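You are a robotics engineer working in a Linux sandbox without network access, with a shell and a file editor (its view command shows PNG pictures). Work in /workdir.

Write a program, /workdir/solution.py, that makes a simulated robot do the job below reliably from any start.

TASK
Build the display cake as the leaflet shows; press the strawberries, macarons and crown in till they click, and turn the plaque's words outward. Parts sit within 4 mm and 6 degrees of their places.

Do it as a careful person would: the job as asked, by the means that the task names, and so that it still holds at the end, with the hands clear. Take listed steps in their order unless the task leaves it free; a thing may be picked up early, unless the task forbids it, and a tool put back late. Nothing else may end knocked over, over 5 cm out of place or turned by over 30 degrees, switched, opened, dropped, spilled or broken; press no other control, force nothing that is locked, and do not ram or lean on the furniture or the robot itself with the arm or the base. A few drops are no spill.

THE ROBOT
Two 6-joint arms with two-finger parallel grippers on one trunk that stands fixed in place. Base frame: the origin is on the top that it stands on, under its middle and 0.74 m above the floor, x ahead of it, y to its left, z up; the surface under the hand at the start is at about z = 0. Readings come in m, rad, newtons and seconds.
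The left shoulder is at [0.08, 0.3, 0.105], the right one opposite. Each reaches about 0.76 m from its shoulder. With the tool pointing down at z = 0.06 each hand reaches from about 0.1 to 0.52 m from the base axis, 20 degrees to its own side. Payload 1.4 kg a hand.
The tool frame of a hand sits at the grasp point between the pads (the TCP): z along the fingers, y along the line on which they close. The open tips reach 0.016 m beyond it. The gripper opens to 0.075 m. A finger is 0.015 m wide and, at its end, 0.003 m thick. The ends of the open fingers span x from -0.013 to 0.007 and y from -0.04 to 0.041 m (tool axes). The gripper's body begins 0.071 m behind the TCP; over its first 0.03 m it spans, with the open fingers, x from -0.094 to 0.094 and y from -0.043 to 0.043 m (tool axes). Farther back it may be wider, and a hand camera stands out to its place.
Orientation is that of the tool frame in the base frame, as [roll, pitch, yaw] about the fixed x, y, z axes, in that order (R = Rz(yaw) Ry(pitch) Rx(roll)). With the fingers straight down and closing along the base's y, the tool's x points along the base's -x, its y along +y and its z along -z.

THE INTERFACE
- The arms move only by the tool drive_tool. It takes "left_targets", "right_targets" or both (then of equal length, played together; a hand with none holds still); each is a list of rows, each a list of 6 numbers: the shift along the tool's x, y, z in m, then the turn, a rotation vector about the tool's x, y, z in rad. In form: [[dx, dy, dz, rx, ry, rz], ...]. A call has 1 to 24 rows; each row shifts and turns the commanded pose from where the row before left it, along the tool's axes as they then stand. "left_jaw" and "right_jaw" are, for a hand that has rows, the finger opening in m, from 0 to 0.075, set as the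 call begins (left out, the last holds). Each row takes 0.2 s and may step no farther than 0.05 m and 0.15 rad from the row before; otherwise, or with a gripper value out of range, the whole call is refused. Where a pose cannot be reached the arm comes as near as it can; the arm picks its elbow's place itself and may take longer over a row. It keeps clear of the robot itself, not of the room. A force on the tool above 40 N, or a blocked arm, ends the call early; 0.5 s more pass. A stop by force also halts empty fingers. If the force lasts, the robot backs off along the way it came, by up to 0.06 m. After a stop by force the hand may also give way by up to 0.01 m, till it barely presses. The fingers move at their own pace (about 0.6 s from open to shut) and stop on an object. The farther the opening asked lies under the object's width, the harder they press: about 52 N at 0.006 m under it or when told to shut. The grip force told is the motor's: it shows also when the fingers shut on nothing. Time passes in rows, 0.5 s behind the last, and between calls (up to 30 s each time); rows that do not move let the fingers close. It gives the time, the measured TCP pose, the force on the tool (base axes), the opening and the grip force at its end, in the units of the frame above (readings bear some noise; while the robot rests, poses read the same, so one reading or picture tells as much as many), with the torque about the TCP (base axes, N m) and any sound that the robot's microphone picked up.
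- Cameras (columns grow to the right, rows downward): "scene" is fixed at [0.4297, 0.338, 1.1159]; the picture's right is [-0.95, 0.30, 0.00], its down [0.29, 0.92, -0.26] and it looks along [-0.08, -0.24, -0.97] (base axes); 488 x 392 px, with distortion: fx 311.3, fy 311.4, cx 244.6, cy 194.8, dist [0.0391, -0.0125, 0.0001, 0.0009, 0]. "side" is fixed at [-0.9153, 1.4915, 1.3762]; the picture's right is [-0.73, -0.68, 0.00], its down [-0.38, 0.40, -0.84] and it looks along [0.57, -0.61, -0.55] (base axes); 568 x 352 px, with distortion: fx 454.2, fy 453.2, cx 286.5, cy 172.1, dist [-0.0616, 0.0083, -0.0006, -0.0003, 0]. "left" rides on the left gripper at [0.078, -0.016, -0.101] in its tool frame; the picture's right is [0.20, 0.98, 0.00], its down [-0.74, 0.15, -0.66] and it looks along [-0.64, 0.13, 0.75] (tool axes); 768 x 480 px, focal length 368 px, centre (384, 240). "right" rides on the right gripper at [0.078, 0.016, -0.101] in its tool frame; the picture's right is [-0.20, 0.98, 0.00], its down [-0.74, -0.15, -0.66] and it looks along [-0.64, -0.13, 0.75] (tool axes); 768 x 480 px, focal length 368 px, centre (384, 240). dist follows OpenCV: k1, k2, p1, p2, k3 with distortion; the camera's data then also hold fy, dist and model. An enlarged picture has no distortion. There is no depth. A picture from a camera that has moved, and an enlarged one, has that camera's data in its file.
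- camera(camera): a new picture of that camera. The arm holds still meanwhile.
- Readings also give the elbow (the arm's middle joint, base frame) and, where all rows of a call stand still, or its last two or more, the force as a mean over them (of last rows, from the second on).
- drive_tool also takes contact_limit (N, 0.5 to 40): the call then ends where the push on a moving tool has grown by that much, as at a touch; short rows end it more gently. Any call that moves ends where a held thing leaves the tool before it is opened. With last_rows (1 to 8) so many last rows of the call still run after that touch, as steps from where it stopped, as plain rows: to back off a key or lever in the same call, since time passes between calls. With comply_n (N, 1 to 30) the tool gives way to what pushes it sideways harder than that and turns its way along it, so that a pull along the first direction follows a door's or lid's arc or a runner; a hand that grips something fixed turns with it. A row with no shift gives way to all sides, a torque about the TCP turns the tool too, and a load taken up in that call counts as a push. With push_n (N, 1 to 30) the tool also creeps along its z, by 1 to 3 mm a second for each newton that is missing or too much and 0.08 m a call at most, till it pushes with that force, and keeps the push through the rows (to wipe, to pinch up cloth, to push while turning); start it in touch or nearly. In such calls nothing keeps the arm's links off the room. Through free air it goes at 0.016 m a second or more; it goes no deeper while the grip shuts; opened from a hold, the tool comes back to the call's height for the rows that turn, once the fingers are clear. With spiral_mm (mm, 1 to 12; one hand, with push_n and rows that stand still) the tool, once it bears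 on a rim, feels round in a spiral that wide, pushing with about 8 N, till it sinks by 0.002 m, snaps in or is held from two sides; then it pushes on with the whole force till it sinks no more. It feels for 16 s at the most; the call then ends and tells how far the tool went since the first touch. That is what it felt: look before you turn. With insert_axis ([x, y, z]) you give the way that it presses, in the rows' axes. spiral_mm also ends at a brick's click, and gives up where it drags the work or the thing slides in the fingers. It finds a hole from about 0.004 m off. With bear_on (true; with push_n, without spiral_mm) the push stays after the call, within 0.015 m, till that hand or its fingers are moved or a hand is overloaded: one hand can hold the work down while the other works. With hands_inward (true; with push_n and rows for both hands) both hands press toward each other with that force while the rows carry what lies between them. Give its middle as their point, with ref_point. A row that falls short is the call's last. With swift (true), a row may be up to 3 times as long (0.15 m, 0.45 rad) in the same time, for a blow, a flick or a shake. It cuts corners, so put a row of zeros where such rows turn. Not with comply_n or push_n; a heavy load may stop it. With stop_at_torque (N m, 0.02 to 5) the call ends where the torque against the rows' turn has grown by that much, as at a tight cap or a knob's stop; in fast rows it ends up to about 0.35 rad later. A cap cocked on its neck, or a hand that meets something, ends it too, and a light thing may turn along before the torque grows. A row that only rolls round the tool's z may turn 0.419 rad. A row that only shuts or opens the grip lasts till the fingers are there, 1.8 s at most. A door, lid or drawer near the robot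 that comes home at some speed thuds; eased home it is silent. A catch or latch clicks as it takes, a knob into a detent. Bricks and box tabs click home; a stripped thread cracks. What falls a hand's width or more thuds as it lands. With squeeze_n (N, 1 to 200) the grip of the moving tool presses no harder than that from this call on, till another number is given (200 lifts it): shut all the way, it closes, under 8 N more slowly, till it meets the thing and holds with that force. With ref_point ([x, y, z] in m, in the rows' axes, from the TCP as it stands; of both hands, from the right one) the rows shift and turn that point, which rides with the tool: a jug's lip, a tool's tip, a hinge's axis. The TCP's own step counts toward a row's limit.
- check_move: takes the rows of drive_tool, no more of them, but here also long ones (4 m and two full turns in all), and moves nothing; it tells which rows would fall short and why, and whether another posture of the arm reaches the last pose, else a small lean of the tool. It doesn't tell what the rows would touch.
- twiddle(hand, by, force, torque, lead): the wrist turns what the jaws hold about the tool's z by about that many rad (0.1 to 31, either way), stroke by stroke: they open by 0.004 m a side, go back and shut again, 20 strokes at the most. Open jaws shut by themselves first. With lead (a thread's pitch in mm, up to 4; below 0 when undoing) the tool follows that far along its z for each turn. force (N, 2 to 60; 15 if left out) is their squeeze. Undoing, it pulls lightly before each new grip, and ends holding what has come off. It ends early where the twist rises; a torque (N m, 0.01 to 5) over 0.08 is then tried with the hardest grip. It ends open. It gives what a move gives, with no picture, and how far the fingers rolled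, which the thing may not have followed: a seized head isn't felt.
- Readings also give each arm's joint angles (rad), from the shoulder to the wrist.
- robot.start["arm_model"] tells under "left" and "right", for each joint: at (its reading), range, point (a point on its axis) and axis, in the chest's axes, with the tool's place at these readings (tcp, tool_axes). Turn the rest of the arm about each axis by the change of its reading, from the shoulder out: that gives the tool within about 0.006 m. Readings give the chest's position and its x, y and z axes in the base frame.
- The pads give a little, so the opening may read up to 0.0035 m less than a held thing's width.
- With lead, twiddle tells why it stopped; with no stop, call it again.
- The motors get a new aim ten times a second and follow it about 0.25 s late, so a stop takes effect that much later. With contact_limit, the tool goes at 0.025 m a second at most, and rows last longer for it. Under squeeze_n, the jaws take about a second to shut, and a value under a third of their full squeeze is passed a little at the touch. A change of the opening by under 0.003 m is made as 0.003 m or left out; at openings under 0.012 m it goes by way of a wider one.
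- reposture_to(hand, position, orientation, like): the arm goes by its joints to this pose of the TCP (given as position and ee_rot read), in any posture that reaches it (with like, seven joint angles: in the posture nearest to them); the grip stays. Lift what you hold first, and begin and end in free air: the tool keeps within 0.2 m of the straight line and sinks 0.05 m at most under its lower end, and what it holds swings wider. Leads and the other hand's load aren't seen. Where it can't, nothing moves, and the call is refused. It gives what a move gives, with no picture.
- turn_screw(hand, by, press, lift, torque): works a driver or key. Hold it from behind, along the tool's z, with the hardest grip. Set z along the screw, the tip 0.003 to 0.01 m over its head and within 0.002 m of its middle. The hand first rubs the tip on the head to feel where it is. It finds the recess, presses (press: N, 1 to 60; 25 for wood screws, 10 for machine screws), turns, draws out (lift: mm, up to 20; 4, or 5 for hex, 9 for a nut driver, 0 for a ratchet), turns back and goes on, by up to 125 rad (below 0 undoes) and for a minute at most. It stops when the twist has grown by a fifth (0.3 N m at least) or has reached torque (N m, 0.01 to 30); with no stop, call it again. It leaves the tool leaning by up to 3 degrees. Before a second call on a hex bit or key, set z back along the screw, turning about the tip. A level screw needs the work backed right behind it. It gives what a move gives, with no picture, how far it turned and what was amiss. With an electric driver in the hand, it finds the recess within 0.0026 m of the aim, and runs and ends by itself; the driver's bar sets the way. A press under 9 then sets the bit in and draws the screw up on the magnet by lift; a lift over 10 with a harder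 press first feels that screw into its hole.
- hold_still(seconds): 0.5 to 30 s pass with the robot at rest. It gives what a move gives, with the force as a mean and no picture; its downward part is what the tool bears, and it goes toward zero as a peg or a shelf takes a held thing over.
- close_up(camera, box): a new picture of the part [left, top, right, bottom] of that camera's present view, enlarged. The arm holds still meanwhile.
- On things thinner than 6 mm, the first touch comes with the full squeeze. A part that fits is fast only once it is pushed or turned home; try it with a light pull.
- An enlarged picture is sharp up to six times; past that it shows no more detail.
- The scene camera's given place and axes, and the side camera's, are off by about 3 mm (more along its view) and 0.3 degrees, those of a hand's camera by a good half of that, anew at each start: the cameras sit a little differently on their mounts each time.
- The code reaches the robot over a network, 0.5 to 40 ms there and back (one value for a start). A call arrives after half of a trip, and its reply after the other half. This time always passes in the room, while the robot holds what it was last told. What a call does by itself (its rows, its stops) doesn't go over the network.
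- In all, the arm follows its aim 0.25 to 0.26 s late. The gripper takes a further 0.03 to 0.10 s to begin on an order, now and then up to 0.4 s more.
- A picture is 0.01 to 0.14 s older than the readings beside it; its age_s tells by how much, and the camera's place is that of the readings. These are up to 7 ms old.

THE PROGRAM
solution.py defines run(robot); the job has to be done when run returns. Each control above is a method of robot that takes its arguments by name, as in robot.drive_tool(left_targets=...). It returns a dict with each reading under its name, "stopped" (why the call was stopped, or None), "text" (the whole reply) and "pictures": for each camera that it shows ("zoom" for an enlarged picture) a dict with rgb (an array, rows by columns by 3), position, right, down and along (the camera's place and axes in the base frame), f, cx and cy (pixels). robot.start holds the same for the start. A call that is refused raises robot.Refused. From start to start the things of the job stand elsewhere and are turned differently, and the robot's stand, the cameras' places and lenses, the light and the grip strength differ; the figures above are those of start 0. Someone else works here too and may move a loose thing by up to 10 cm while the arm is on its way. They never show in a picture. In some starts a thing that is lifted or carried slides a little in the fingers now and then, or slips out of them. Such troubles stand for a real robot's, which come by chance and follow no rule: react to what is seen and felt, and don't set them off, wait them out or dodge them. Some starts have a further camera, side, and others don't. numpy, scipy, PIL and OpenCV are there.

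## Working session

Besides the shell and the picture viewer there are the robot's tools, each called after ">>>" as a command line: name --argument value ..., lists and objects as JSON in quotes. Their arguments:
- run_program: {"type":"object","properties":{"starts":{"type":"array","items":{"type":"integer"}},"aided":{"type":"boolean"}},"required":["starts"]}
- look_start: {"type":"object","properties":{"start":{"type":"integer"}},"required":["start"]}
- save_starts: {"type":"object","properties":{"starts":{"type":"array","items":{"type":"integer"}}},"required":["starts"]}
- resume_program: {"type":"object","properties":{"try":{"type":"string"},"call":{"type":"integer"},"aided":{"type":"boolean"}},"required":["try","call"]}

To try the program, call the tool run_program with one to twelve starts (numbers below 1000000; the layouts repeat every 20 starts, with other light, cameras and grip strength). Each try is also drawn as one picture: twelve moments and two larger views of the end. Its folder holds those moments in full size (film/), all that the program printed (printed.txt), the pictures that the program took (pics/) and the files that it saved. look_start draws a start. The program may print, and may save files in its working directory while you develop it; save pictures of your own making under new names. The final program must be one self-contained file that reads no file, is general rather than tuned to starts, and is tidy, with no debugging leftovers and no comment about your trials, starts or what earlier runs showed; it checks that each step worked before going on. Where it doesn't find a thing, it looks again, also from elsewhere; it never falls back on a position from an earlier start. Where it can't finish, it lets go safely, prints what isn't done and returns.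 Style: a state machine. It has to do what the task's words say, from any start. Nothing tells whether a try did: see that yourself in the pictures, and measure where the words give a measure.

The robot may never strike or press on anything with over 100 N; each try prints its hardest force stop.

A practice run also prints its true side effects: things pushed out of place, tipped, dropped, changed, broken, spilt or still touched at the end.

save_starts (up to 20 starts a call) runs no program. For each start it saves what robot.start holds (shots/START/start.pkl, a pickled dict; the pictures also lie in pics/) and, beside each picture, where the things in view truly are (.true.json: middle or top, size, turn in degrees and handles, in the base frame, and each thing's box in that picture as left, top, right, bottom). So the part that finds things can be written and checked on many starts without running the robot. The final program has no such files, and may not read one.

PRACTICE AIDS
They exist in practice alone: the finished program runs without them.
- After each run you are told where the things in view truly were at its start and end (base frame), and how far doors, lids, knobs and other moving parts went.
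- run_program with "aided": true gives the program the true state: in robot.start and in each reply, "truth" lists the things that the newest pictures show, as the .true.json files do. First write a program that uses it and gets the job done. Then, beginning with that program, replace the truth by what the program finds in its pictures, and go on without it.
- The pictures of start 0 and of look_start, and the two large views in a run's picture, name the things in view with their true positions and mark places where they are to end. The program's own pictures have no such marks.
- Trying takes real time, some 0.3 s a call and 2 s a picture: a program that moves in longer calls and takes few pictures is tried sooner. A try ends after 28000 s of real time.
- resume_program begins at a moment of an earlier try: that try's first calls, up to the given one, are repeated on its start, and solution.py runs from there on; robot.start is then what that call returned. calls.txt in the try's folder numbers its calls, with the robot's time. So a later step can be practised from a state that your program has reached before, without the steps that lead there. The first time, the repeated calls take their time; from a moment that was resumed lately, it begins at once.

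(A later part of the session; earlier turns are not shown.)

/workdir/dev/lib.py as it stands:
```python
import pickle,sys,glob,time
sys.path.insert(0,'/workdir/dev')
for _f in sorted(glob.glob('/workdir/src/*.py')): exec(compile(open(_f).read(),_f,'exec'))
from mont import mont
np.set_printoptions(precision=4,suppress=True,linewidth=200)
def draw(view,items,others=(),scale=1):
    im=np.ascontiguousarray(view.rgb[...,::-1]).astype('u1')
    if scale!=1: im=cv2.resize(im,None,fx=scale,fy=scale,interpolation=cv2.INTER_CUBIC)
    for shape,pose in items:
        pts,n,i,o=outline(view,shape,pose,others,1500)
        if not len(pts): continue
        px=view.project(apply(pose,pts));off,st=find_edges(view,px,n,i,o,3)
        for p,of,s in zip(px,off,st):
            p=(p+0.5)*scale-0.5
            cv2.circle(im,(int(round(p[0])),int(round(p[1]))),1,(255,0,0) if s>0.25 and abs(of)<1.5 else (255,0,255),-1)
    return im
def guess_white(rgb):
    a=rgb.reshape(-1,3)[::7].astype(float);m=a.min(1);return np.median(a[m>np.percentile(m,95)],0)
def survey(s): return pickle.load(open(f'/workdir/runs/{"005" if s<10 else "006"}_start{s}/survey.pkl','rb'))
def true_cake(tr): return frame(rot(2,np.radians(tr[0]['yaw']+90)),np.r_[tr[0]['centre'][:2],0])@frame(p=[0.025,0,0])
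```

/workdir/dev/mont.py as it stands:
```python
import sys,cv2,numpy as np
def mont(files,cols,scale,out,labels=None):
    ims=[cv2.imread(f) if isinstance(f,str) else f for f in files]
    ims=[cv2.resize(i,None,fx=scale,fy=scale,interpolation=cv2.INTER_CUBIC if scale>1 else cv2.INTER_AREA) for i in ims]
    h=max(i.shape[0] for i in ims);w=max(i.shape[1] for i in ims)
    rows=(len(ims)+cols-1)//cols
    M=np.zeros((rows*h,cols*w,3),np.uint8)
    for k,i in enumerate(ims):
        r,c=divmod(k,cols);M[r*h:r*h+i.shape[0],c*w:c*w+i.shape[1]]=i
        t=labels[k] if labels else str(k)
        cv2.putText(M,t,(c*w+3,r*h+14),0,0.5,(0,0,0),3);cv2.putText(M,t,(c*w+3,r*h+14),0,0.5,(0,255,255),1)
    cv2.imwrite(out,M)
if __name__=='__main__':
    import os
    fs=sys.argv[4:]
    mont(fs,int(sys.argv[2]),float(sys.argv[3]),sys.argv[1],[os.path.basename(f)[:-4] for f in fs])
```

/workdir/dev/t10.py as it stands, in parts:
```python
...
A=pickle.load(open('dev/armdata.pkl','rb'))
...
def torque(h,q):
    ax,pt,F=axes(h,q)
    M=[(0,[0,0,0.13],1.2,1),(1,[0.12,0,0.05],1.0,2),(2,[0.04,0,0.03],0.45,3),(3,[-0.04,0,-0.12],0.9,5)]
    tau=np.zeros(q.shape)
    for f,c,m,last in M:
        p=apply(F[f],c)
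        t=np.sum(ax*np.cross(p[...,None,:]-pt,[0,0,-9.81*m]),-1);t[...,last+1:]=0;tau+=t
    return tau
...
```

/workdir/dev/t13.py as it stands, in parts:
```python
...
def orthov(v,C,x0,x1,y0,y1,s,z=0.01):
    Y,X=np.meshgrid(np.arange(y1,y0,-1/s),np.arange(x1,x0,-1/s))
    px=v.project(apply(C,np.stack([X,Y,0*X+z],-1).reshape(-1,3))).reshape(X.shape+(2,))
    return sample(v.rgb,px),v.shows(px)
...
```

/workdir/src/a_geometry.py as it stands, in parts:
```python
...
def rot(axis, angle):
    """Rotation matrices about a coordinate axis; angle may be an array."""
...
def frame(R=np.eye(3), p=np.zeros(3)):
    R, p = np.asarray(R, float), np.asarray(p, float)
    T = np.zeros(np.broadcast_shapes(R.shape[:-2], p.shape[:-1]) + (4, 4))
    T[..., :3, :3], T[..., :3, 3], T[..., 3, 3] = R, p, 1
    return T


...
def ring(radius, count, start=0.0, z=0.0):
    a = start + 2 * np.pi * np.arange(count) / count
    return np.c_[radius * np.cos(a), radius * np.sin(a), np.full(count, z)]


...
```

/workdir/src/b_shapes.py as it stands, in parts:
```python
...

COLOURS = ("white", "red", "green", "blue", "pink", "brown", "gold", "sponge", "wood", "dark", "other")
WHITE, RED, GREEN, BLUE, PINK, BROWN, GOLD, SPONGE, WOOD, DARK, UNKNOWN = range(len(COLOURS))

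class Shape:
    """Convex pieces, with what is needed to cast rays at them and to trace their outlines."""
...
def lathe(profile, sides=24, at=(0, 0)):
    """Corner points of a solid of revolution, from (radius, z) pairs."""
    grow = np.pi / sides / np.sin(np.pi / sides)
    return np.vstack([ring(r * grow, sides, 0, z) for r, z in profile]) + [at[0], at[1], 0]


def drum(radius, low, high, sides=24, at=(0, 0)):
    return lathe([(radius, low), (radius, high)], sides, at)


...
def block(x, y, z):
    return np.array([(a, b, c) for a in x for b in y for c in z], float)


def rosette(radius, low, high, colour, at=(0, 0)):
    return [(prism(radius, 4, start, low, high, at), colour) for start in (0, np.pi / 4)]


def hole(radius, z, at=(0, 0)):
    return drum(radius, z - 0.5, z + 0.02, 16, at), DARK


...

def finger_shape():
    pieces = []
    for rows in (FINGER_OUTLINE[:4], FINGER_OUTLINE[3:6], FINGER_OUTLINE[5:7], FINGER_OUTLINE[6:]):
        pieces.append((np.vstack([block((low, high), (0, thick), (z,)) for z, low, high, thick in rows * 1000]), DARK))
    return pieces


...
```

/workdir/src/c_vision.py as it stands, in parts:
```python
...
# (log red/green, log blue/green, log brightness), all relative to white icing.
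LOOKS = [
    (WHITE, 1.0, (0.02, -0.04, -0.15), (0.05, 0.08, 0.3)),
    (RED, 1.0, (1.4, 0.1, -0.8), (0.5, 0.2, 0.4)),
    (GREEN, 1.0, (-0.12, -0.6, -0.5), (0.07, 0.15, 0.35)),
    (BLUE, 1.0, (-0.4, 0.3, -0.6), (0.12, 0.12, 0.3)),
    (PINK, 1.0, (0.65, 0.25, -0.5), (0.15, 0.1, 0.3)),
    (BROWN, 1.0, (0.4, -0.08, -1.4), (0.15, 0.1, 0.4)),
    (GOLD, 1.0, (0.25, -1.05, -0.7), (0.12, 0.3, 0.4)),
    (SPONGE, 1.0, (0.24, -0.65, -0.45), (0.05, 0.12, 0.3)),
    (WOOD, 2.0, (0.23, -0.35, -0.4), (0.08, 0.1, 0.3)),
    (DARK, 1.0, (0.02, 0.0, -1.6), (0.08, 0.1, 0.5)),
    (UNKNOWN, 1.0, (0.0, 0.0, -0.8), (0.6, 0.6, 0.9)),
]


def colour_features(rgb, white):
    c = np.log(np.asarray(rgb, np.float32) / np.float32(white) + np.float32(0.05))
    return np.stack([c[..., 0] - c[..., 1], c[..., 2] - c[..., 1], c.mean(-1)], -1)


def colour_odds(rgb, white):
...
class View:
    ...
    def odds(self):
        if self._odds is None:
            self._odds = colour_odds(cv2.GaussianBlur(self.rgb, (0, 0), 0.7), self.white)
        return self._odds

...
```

```bash
cd /workdir; cat > dev/t20.py <<'EOF'
__name__='x'
exec(open('dev/t10.py').read())
for key,D in A.items():
    q=np.array([d['q'] for d in D]);cmd=np.array([d['cmd'] for d in D]);tau=torque(key[1],q)
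    prev=np.vstack([[0,-0.3,1.7,0.9,0,0],q[:-1]]);dr=np.sign(cmd-prev);e=(q-cmd)*1000
    out=[]
    for j in range(6):
        m=np.abs(cmd-prev)[:,j]>0.05;m[0]=0
        X=np.c_[np.ones(len(q)),dr[:,j],tau[:,j]][m]
        if j==0:X=X[:,:2]
        c=np.linalg.lstsq(X,e[m,j],rcond=None)[0];r=e[m,j]-X@c
        out.append(' '.join('%5.1f'%a for a in c)+' (%.1f)'%np.median(abs(r)))
    print(key,' | '.join(out))
print(torque('left',np.array([d['q'] for d in A[0,'left']]))[:6])
print(np.array([d['force'] for d in A[0,'left']])[:8])
EOF
python3 dev/t20.py
```

```text
(0, 'left')   2.0  -5.4 (3.1) |   1.6  -7.9  -0.5 (3.6) |  18.5 -11.9  -3.7 (5.0) |  -5.2 -10.1   5.7 (3.2) |  -1.1  -7.8   9.3 (2.2) |   1.6  -8.9 -11.3 (3.3)
(0, 'right')  -4.1  -6.6 (1.5) |   2.0  -7.5   0.1 (3.1) | -17.9 -11.6   3.1 (2.1) |   2.4  -8.5  -7.4 (3.5) |   2.3  -8.3  15.5 (2.4) |  -0.6  -6.4 -10.4 (2.7)
(4, 'left')  -1.5  -4.8 (2.4) |  -2.0  -8.4  -0.6 (1.8) | -11.8 -12.9   3.0 (2.8) |  -2.5  -8.2   6.4 (2.6) |  -1.0 -10.4   0.8 (2.0) |  -1.8  -9.5 -96.7 (3.0)
(4, 'right')  -4.7  -7.2 (3.0) |   8.8  -9.1  -1.0 (2.3) |  23.6 -10.5  -5.6 (1.7) |   2.5  -8.4   0.7 (4.2) |   0.8  -9.5  12.2 (1.9) |  -4.4  -9.5 -67.9 (2.3)
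(8, 'left')   0.8  -5.0 (1.7) |  -3.4 -10.0   0.9 (4.2) | -35.8  -9.8   7.4 (3.8) |  -4.2  -5.0   5.1 (5.9) |   1.0  -9.4   6.0 (1.6) |  -1.1  -7.2  37.4 (3.6)
(8, 'right')  -1.3  -8.1 (2.6) |   4.8  -6.6   0.4 (2.8) | -18.4  -9.3   2.8 (2.8) |  -5.0  -7.5   4.7 (3.4) |   0.0  -7.2  16.7 (2.9) |   2.7  -7.3 -146.3 (4.3)
[[ 0.      0.8361  4.6097  0.7981 -0.1227 -0.0206]
 [ 0.      5.1691  4.866   0.5354 -0.0004  0.0018]
 [ 0.      3.9966  4.7698  0.2397  0.281   0.0082]
 [ 0.      2.4099  4.1885  0.7678  0.157   0.0231]
 [ 0.      4.7375  5.3646  0.7646  0.087  -0.0003]
 [ 0.      1.0985  4.6484  0.4155  0.3116  0.0059]]
[[ 1.8 -0.9  3.7]
 [-3.7  2.9 -3.7]
 [ 1.2 -1.4  1.8]
 [ 1.2  0.8 -0.8]
 [-0.2  0.1  2.4]
 [ 0.8 -2.3  0.4]
 [ 0.2  1.3 -2.4]
 [-5.8  2.4 -3.8]]
```

```bash
cd /workdir
cat > dev/t21.py <<'EOF'
import sys;sys.argv.append('x')
exec(open('dev/t14.py').read())
L=[];ims=[]
for s in ST:
    T=ST[s]@frame(rot(1,-np.radians(60.5)),[0.134,0,0.0])
    o,m=orthov(views[s]['B'],T,0,0.31,0.09,0.53,2200,0.001)
    o=o/views[s]['B'].white*205;L.append(o)
    if s in(0,3,5,6,11,15,16,19): ims.append(cv2.resize(np.clip(o[...,::-1],0,255).astype('u1'),None,fx=.5,fy=.5,interpolation=cv2.INTER_AREA))
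mont(ims,4,1,'view/a.png')
EOF
python3 dev/t21.py; ls runs/00[234]_start8/pics | head -70 | tr '\n' ' '
```

```text
runs/002_start8/pics: 000_left.json 000_left.png 000_right.json 000_right.png 000_scene.json 000_scene.png 000_side.json 000_side.png 001_zoom.json 001_zoom.png 002_zoom.json 002_zoom.png 003_zoom.json 003_zoom.png 004_zoom.json 004_zoom.png 005_zoom.json 005_zoom.png 006_zoom.json 006_zoom.png  runs/003_start8/pics: 000_left.json 000_left.png 000_right.json 000_right.png 000_scene.json 000_scene.png 000_side.json 000_side.png 039_left.json 039_left.png 040_right.json 040_right.png 041_scene.json 041_scene.png 042_side.json 042_side.png  runs/004_start8/pics: 000_left.json 000_left.png 000_right.json 000_right.png 000_scene.json 000_scene.png 000_side.json 000_side.png 003_zoom.json 003_zoom.png 004_zoom.json 004_zoom.png 007_zoom.json 007_zoom.png 008_zoom.json 008_zoom.png 010_zoom.json 010_zoom.png 011_zoom.json 011_zoom.png 014_zoom.json 014_zoom.png 015_zoom.json 015_zoom.png 017_scene.json 017_scene.png 018_side.json 018_side.png 
```

View /workdir/view/a.png

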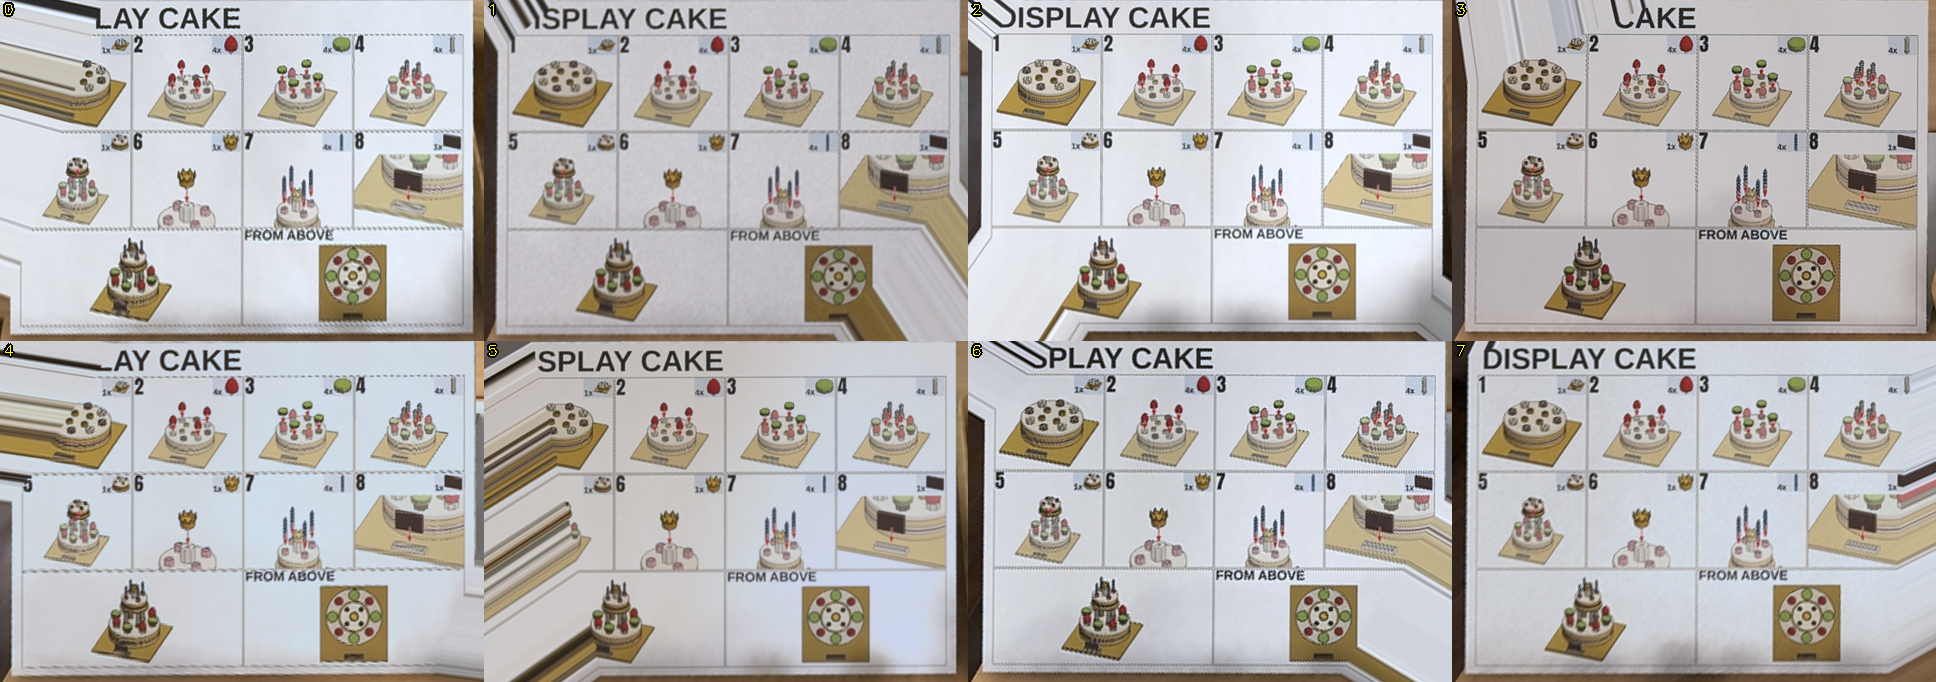

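```bash
cd /workdir; cat > dev/t22.py <<'EOF'
exec(open('dev/lib.py').read())
data,tr,m=pickle.load(open('runs/008_start8/geo.pkl','rb'))
seen=set()
for t in tr:
    if t['name'] not in seen: print(t);seen.add(t['name'])
ims=[d['zoom']['rgb'][...,::-1] for d in data if d['name'] in('crown','tier','candle','straw')]
print([(d['name'],round(d['zoom']['f'])) for d in data])
mont(ims,4,0.62,'view/a.png')
EOF
python3 dev/t22.py
```

```text
{'name': 'display cake', 'centre': [0.328, -0.108, 0.039], 'size': [0.24, 0.27, 0.078], 'yaw': -96.0, 'tilt': 0, 'foot_top_z': [0.0, 0.078]}
{'name': 'cake pillar', 'centre': [0.483, -0.324, 0.009], 'size': [0.018, 0.018, 0.071], 'yaw': -89.0, 'tilt': 90, 'foot_top_z': [-0.002, 0.02]}
{'name': 'upper tier', 'centre': [0.271, -0.341, 0.051], 'size': [0.112, 0.112, 0.081], 'yaw': -129.0, 'tilt': 0, 'foot_top_z': [0.01, 0.091]}
{'name': 'model candle', 'centre': [0.311, -0.456, 0.039], 'size': [0.008, 0.008, 0.057], 'yaw': -96.0, 'tilt': 0, 'foot_top_z': [0.01, 0.067]}
{'name': 'greeting plaque', 'centre': [0.285, 0.239, 0.03], 'size': [0.056, 0.006, 0.04], 'yaw': -96.0, 'tilt': 0, 'foot_top_z': [0.01, 0.05]}
{'name': 'model strawberry', 'centre': [0.259, 0.287, 0.024], 'size': [0.03, 0.03, 0.043], 'yaw': 26.0, 'tilt': 107, 'foot_top_z': [0.002, 0.045]}
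{'name': 'model macaron', 'centre': [0.438, 0.316, 0.013], 'size': [0.038, 0.038, 0.03], 'yaw': -48.0, 'tilt': 38, 'foot_top_z': [-0.015, 0.042]}
[('straw', 1151), ('straw', 896), ('macedge', 1482), ('macedge', 1018), ('mac', 1160), ('mac', 1033), ('crown', 1220), ('crown', 934), ('plaque', 913), ('plaque', 845), ('holder', 1225), ('holder', 1028), ('pillar', 1199), ('pillar', 771), ('pillarl', 1044), ('pillarl', 903), ('tier', 592), ('tier', 512), ('candle', 834), ('candle', 745), ('cream', 776), ('cream', 793), ('gold', 960), ('gold', 837), ('cake', 498), ('cake', 374)]
```

View /workdir/view/a.png

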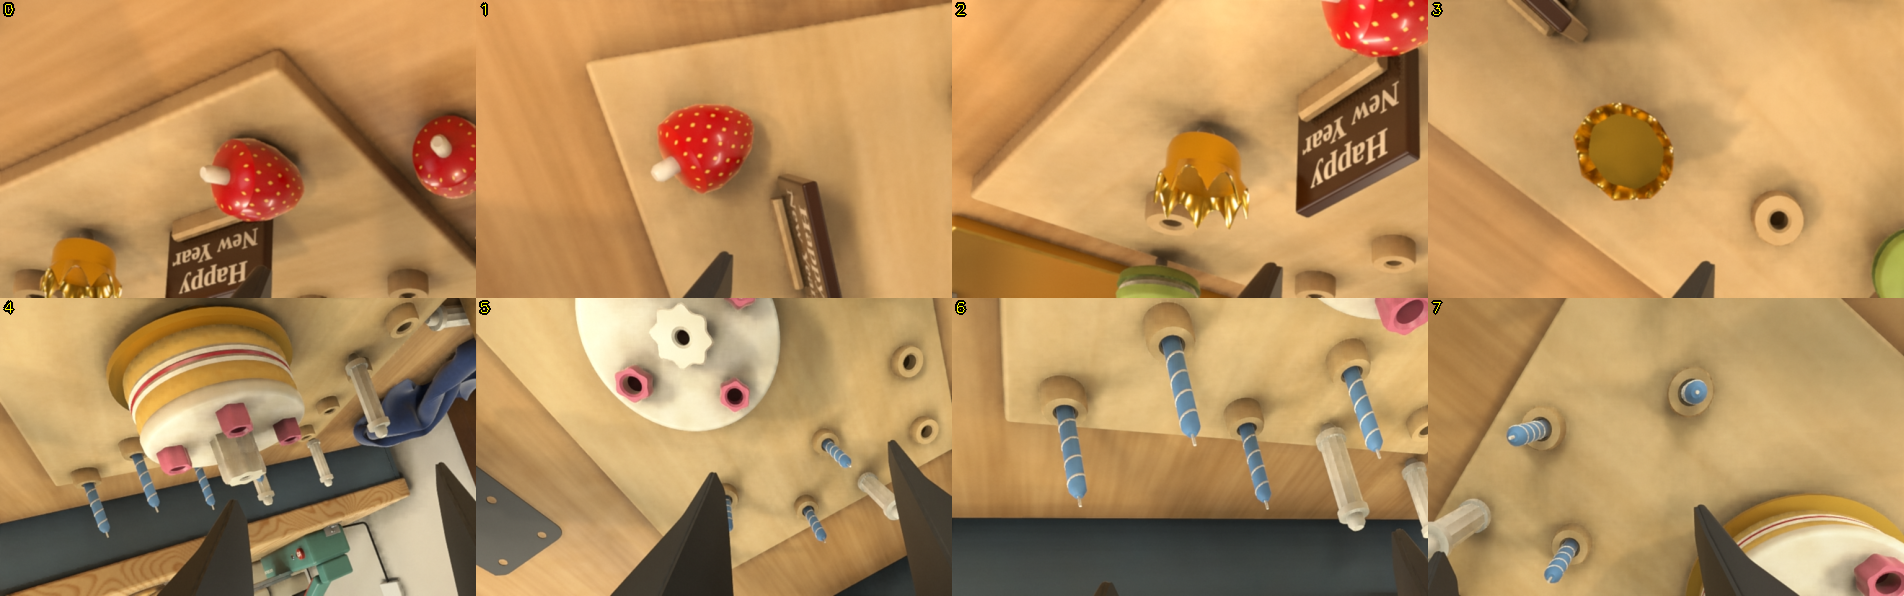

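```bash
cd /workdir; python3 - <<'EOF'
s=open('src/b_shapes.py').read()
s=s.replace('''COLOURS = ("white", "red", "green", "blue", "pink", "brown", "gold", "sponge", "wood", "dark", "other")
WHITE, RED, GREEN, BLUE, PINK, BROWN, GOLD, SPONGE, WOOD, DARK, UNKNOWN = range(len(COLOURS))''','''COLOURS = WHITE, RED, GREEN, BLUE, PINK, BROWN, GOLD, SPONGE, PLYWOOD, TABLE, DARK, UNKNOWN = range(12)''')
a=s.index('def finger_shape')
s=s[:a]+'''BOARD_TOP, BOSS_TOP = 10.0, 20.0
SMALL_BOSSES = [(70, 390), (70, 325), (70, 261), (70, 197), (-10, 387), (-10, 324), (-10, 261), (-10, 199), (-106, 222)]
PILLAR_BOSSES = [(80, -197), (80, -260), (80, -322), (80, -385)]
CANDLE_BOSSES = [(-140, -395.5), (-100, -348.5), (-45, -395.5), (-5, -348.5)]
PLAQUE_RACK = (-105, 340)


def station_shape():
    """The table with its two parts boards. The frame lies between the boards, with x towards the leaflet."""
    pieces = [(block((-330, 333), (-525, 525), (-20, 0)), TABLE)]
    pieces += [(block((-166, 114), (160 * s, 420 * s), (0, BOARD_TOP)), PLYWOOD) for s in (1, -1)]
    for places, bore in ((SMALL_BOSSES, 3.5), (PILLAR_BOSSES, 5.5)):
        for at in places:
            pieces += [(drum(11, BOARD_TOP, BOSS_TOP, 16, at), PLYWOOD), hole(bore, BOSS_TOP, at)]
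    pieces.append((np.vstack([block((x, x + 3), (100, 520), (z,)) for x, z in ((134, 1), (287, 271))]), WHITE))
    return Shape(pieces, 0.004)


STATION = station_shape()

TIER_TOP, KNOB_TOP, PINK_TOP, PINK_ROSETTES = 52.0, 81.0, 66.0, ring(35, 4, np.pi / 4)


def tier_pieces():
    pieces = [(drum(56, 9, 12, 48), GOLD), (drum(49, 12, 43, 48), SPONGE),
              (lathe([(50, 43), (50, TIER_TOP - 1.5), (48.5, TIER_TOP)], 48), WHITE),
              (drum(49.3, 23, 32, 48), WHITE), (drum(49.5, 26.5, 28.5, 48), RED)]
    pieces += rosette(15, TIER_TOP, KNOB_TOP, WHITE) + [hole(3.2, KNOB_TOP)]
    return pieces + [(drum(8.6, TIER_TOP, PINK_TOP, 12, at), PINK) for at in PINK_ROSETTES]


def peg(radius, length):
    return lathe([(radius - 0.9, -length), (radius, 0.9 - length), (radius, 0)], 16), WHITE


def pillar_pieces():
    lower = [peg(5, 8), (drum(9, 0, 4), WHITE)]
    return lower + [(drum(7.2, 4, 51, 16), WHITE)] + [(p * [1, 1, -1] + [0, 0, 55], c) for p, c in lower]


def macaron_pieces():
    shell = lathe([(11.5, 0), (17.5, 3), (19, 6), (18.7, 8)], 32)
    return [peg(3, 8.5), (shell, GREEN), (drum(17.5, 8, 13.5, 32), WHITE), (shell * [1, 1, -1] + [0, 0, 21.5], GREEN)]


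class Kind:
    """A sort of part. Its frame has z along its axis and the origin on the face that it is seated on.

    drums: (radius, low, high) of the cylinders that enclose it.
    grips: (z, width) of the places where the fingers may pinch it.
    rests: the tilts, in degrees, at which it can lie or stand by itself.
    """

    def __init__(self, name, pieces, colour, drums, grips, rests, count=4, period=0.0, reversible=False):
        self.name, self.shape, self.colour, self.count = name, Shape(pieces), colour, count
        self.drums, self.grips, self.rests = np.array(drums) / 1000, np.array(grips) / 1000, np.radians(rests)
        self.period, self.reversible = period, reversible
        self.low, self.high = self.shape.points[:, 2].min(), self.shape.points[:, 2].max()


STRAWBERRY = Kind("strawberry", [peg(3, 9), (lathe([(9, 0), (13.3, 2.5), (14.5, 6), (14.6, 9), (13.7, 15), (11, 23),
                                                    (7.5, 29), (3.5, 33), (0.5, 34)]), RED)],
                  RED, [(3, -9, 0), (14.6, 0, 17), (12, 17, 26), (8, 26, 34)], [(9, 29)], (0, 70, 107))
MACARON = Kind("macaron", macaron_pieces(), GREEN, [(3, -8.5, 0), (19, 0, 21.5)], [(11, 38)],
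               (0, 20, 38, 65, 90, 125, 155, 180))
PILLAR = Kind("pillar", pillar_pieces(), WHITE, [(5, -8, 63), (7.5, 0, 55), (9, 0, 4), (9, 51, 55)],
              [(28, 15), (36, 15), (42, 15)], (0, 75, 90), reversible=True)
TIER = Kind("tier", tier_pieces(), PINK, [(56, 0, 12), (50, 12, TIER_TOP), (15, TIER_TOP, KNOB_TOP)], [(70, 28)], (0,),
            count=1, period=np.pi / 2)
CROWN = Kind("crown", [peg(3, 9), (drum(13, 0, 11), GOLD), (lathe([(13.5, 11), (15.5, 15), (15.5, 18)]), GOLD)],
             GOLD, [(3, -9, 0), (13, 0, 11), (16.5, 11, 23)], [(6, 26)], (0, 45, 90, 180), count=1)
CANDLE = Kind("candle", [(lathe([(2.8, 0), (3.6, 1), (3.6, 48), (2, 52)], 16), BLUE), (drum(0.6, 52, 57, 6), WHITE)],
              BLUE, [(3.8, 0, 57)], [(34, 7), (40, 7)], (0, 90))
PLAQUE = Kind("plaque", [(block((-3, 3), (-28, 28), (0, 40)), BROWN)], BROWN, [(28, 0, 40)], [(28, 6)], (0, 90),
              count=1, period=np.pi)
KINDS = (STRAWBERRY, MACARON, PILLAR, TIER, CROWN, CANDLE, PLAQUE)


'''+s[a:]
open('src/b_shapes.py','w').write(s)
s=open('src/c_vision.py').read()
a=s.index('LOOKS = [');b=s.index('def colour_features')
s=s[:a]+'''LOOKS = [
    (WHITE, 1.0, (0.0, 0.01, 0.0), (0.03, 0.035, 0.22)),
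    (WHITE, 0.4, (0.04, -0.05, -0.4), (0.05, 0.07, 0.3)),
    (RED, 1.0, (1.05, -0.05, -0.85), (0.33, 0.11, 0.32)),
    (GREEN, 1.0, (-0.14, -0.52, -0.4), (0.055, 0.11, 0.3)),
    (BLUE, 1.0, (-0.22, 0.25, -0.38), (0.09, 0.08, 0.27)),
    (PINK, 1.0, (0.52, 0.22, -0.45), (0.14, 0.07, 0.3)),
    (BROWN, 1.0, (0.29, -0.17, -1.25), (0.08, 0.08, 0.25)),
    (GOLD, 1.0, (0.19, -0.76, -0.6), (0.055, 0.11, 0.35)),
    (GOLD, 0.7, (0.26, -0.92, -0.95), (0.08, 0.22, 0.45)),
    (SPONGE, 0.7, (0.18, -0.5, -0.35), (0.045, 0.055, 0.25)),
    (PLYWOOD, 1.5, (0.12, -0.22, -0.28), (0.03, 0.045, 0.25)),
    (TABLE, 1.5, (0.2, -0.29, -0.35), (0.035, 0.05, 0.25)),
    (DARK, 1.0, (0.02, 0.02, -1.15), (0.055, 0.07, 0.35)),
    (DARK, 0.5, (0.12, -0.15, -1.9), (0.12, 0.2, 0.4)),
    (UNKNOWN, 1.0, (0.0, 0.0, -0.8), (0.6, 0.6, 0.9)),
]


'''+s[b:]
open('src/c_vision.py','w').write(s)
EOF
cat >> dev/lib.py <<'EOF'
PAL=np.array([(255,255,255),(0,0,255),(0,200,0),(255,80,0),(255,120,255),(20,40,110),(0,190,255),(140,220,230),(150,170,170),(90,110,140),(40,40,40),(255,255,0)],'u1')
def labels(v): return PAL[v.odds.argmax(-1)]
EOF
cat > dev/t23.py <<'EOF'
import sys;sys.argv.append('x')
exec(open('dev/t14.py').read())
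ims=[]
for s,k in((0,'L'),(7,'L'),(9,'L'),(13,'L'),(5,'R'),(15,'R'),(17,'R'),(18,'R')):
    v=views[s][k];v.white=v.white*0.95;ims.append(labels(v))
for s,k in((0,'L'),(7,'L'),(15,'R'),(17,'R')): ims.append(views[s][k].rgb[...,::-1].astype('u1'))
mont(ims,4,1,'view/a.png')
EOF
python3 dev/t23.py
```

```text
(no output)
```

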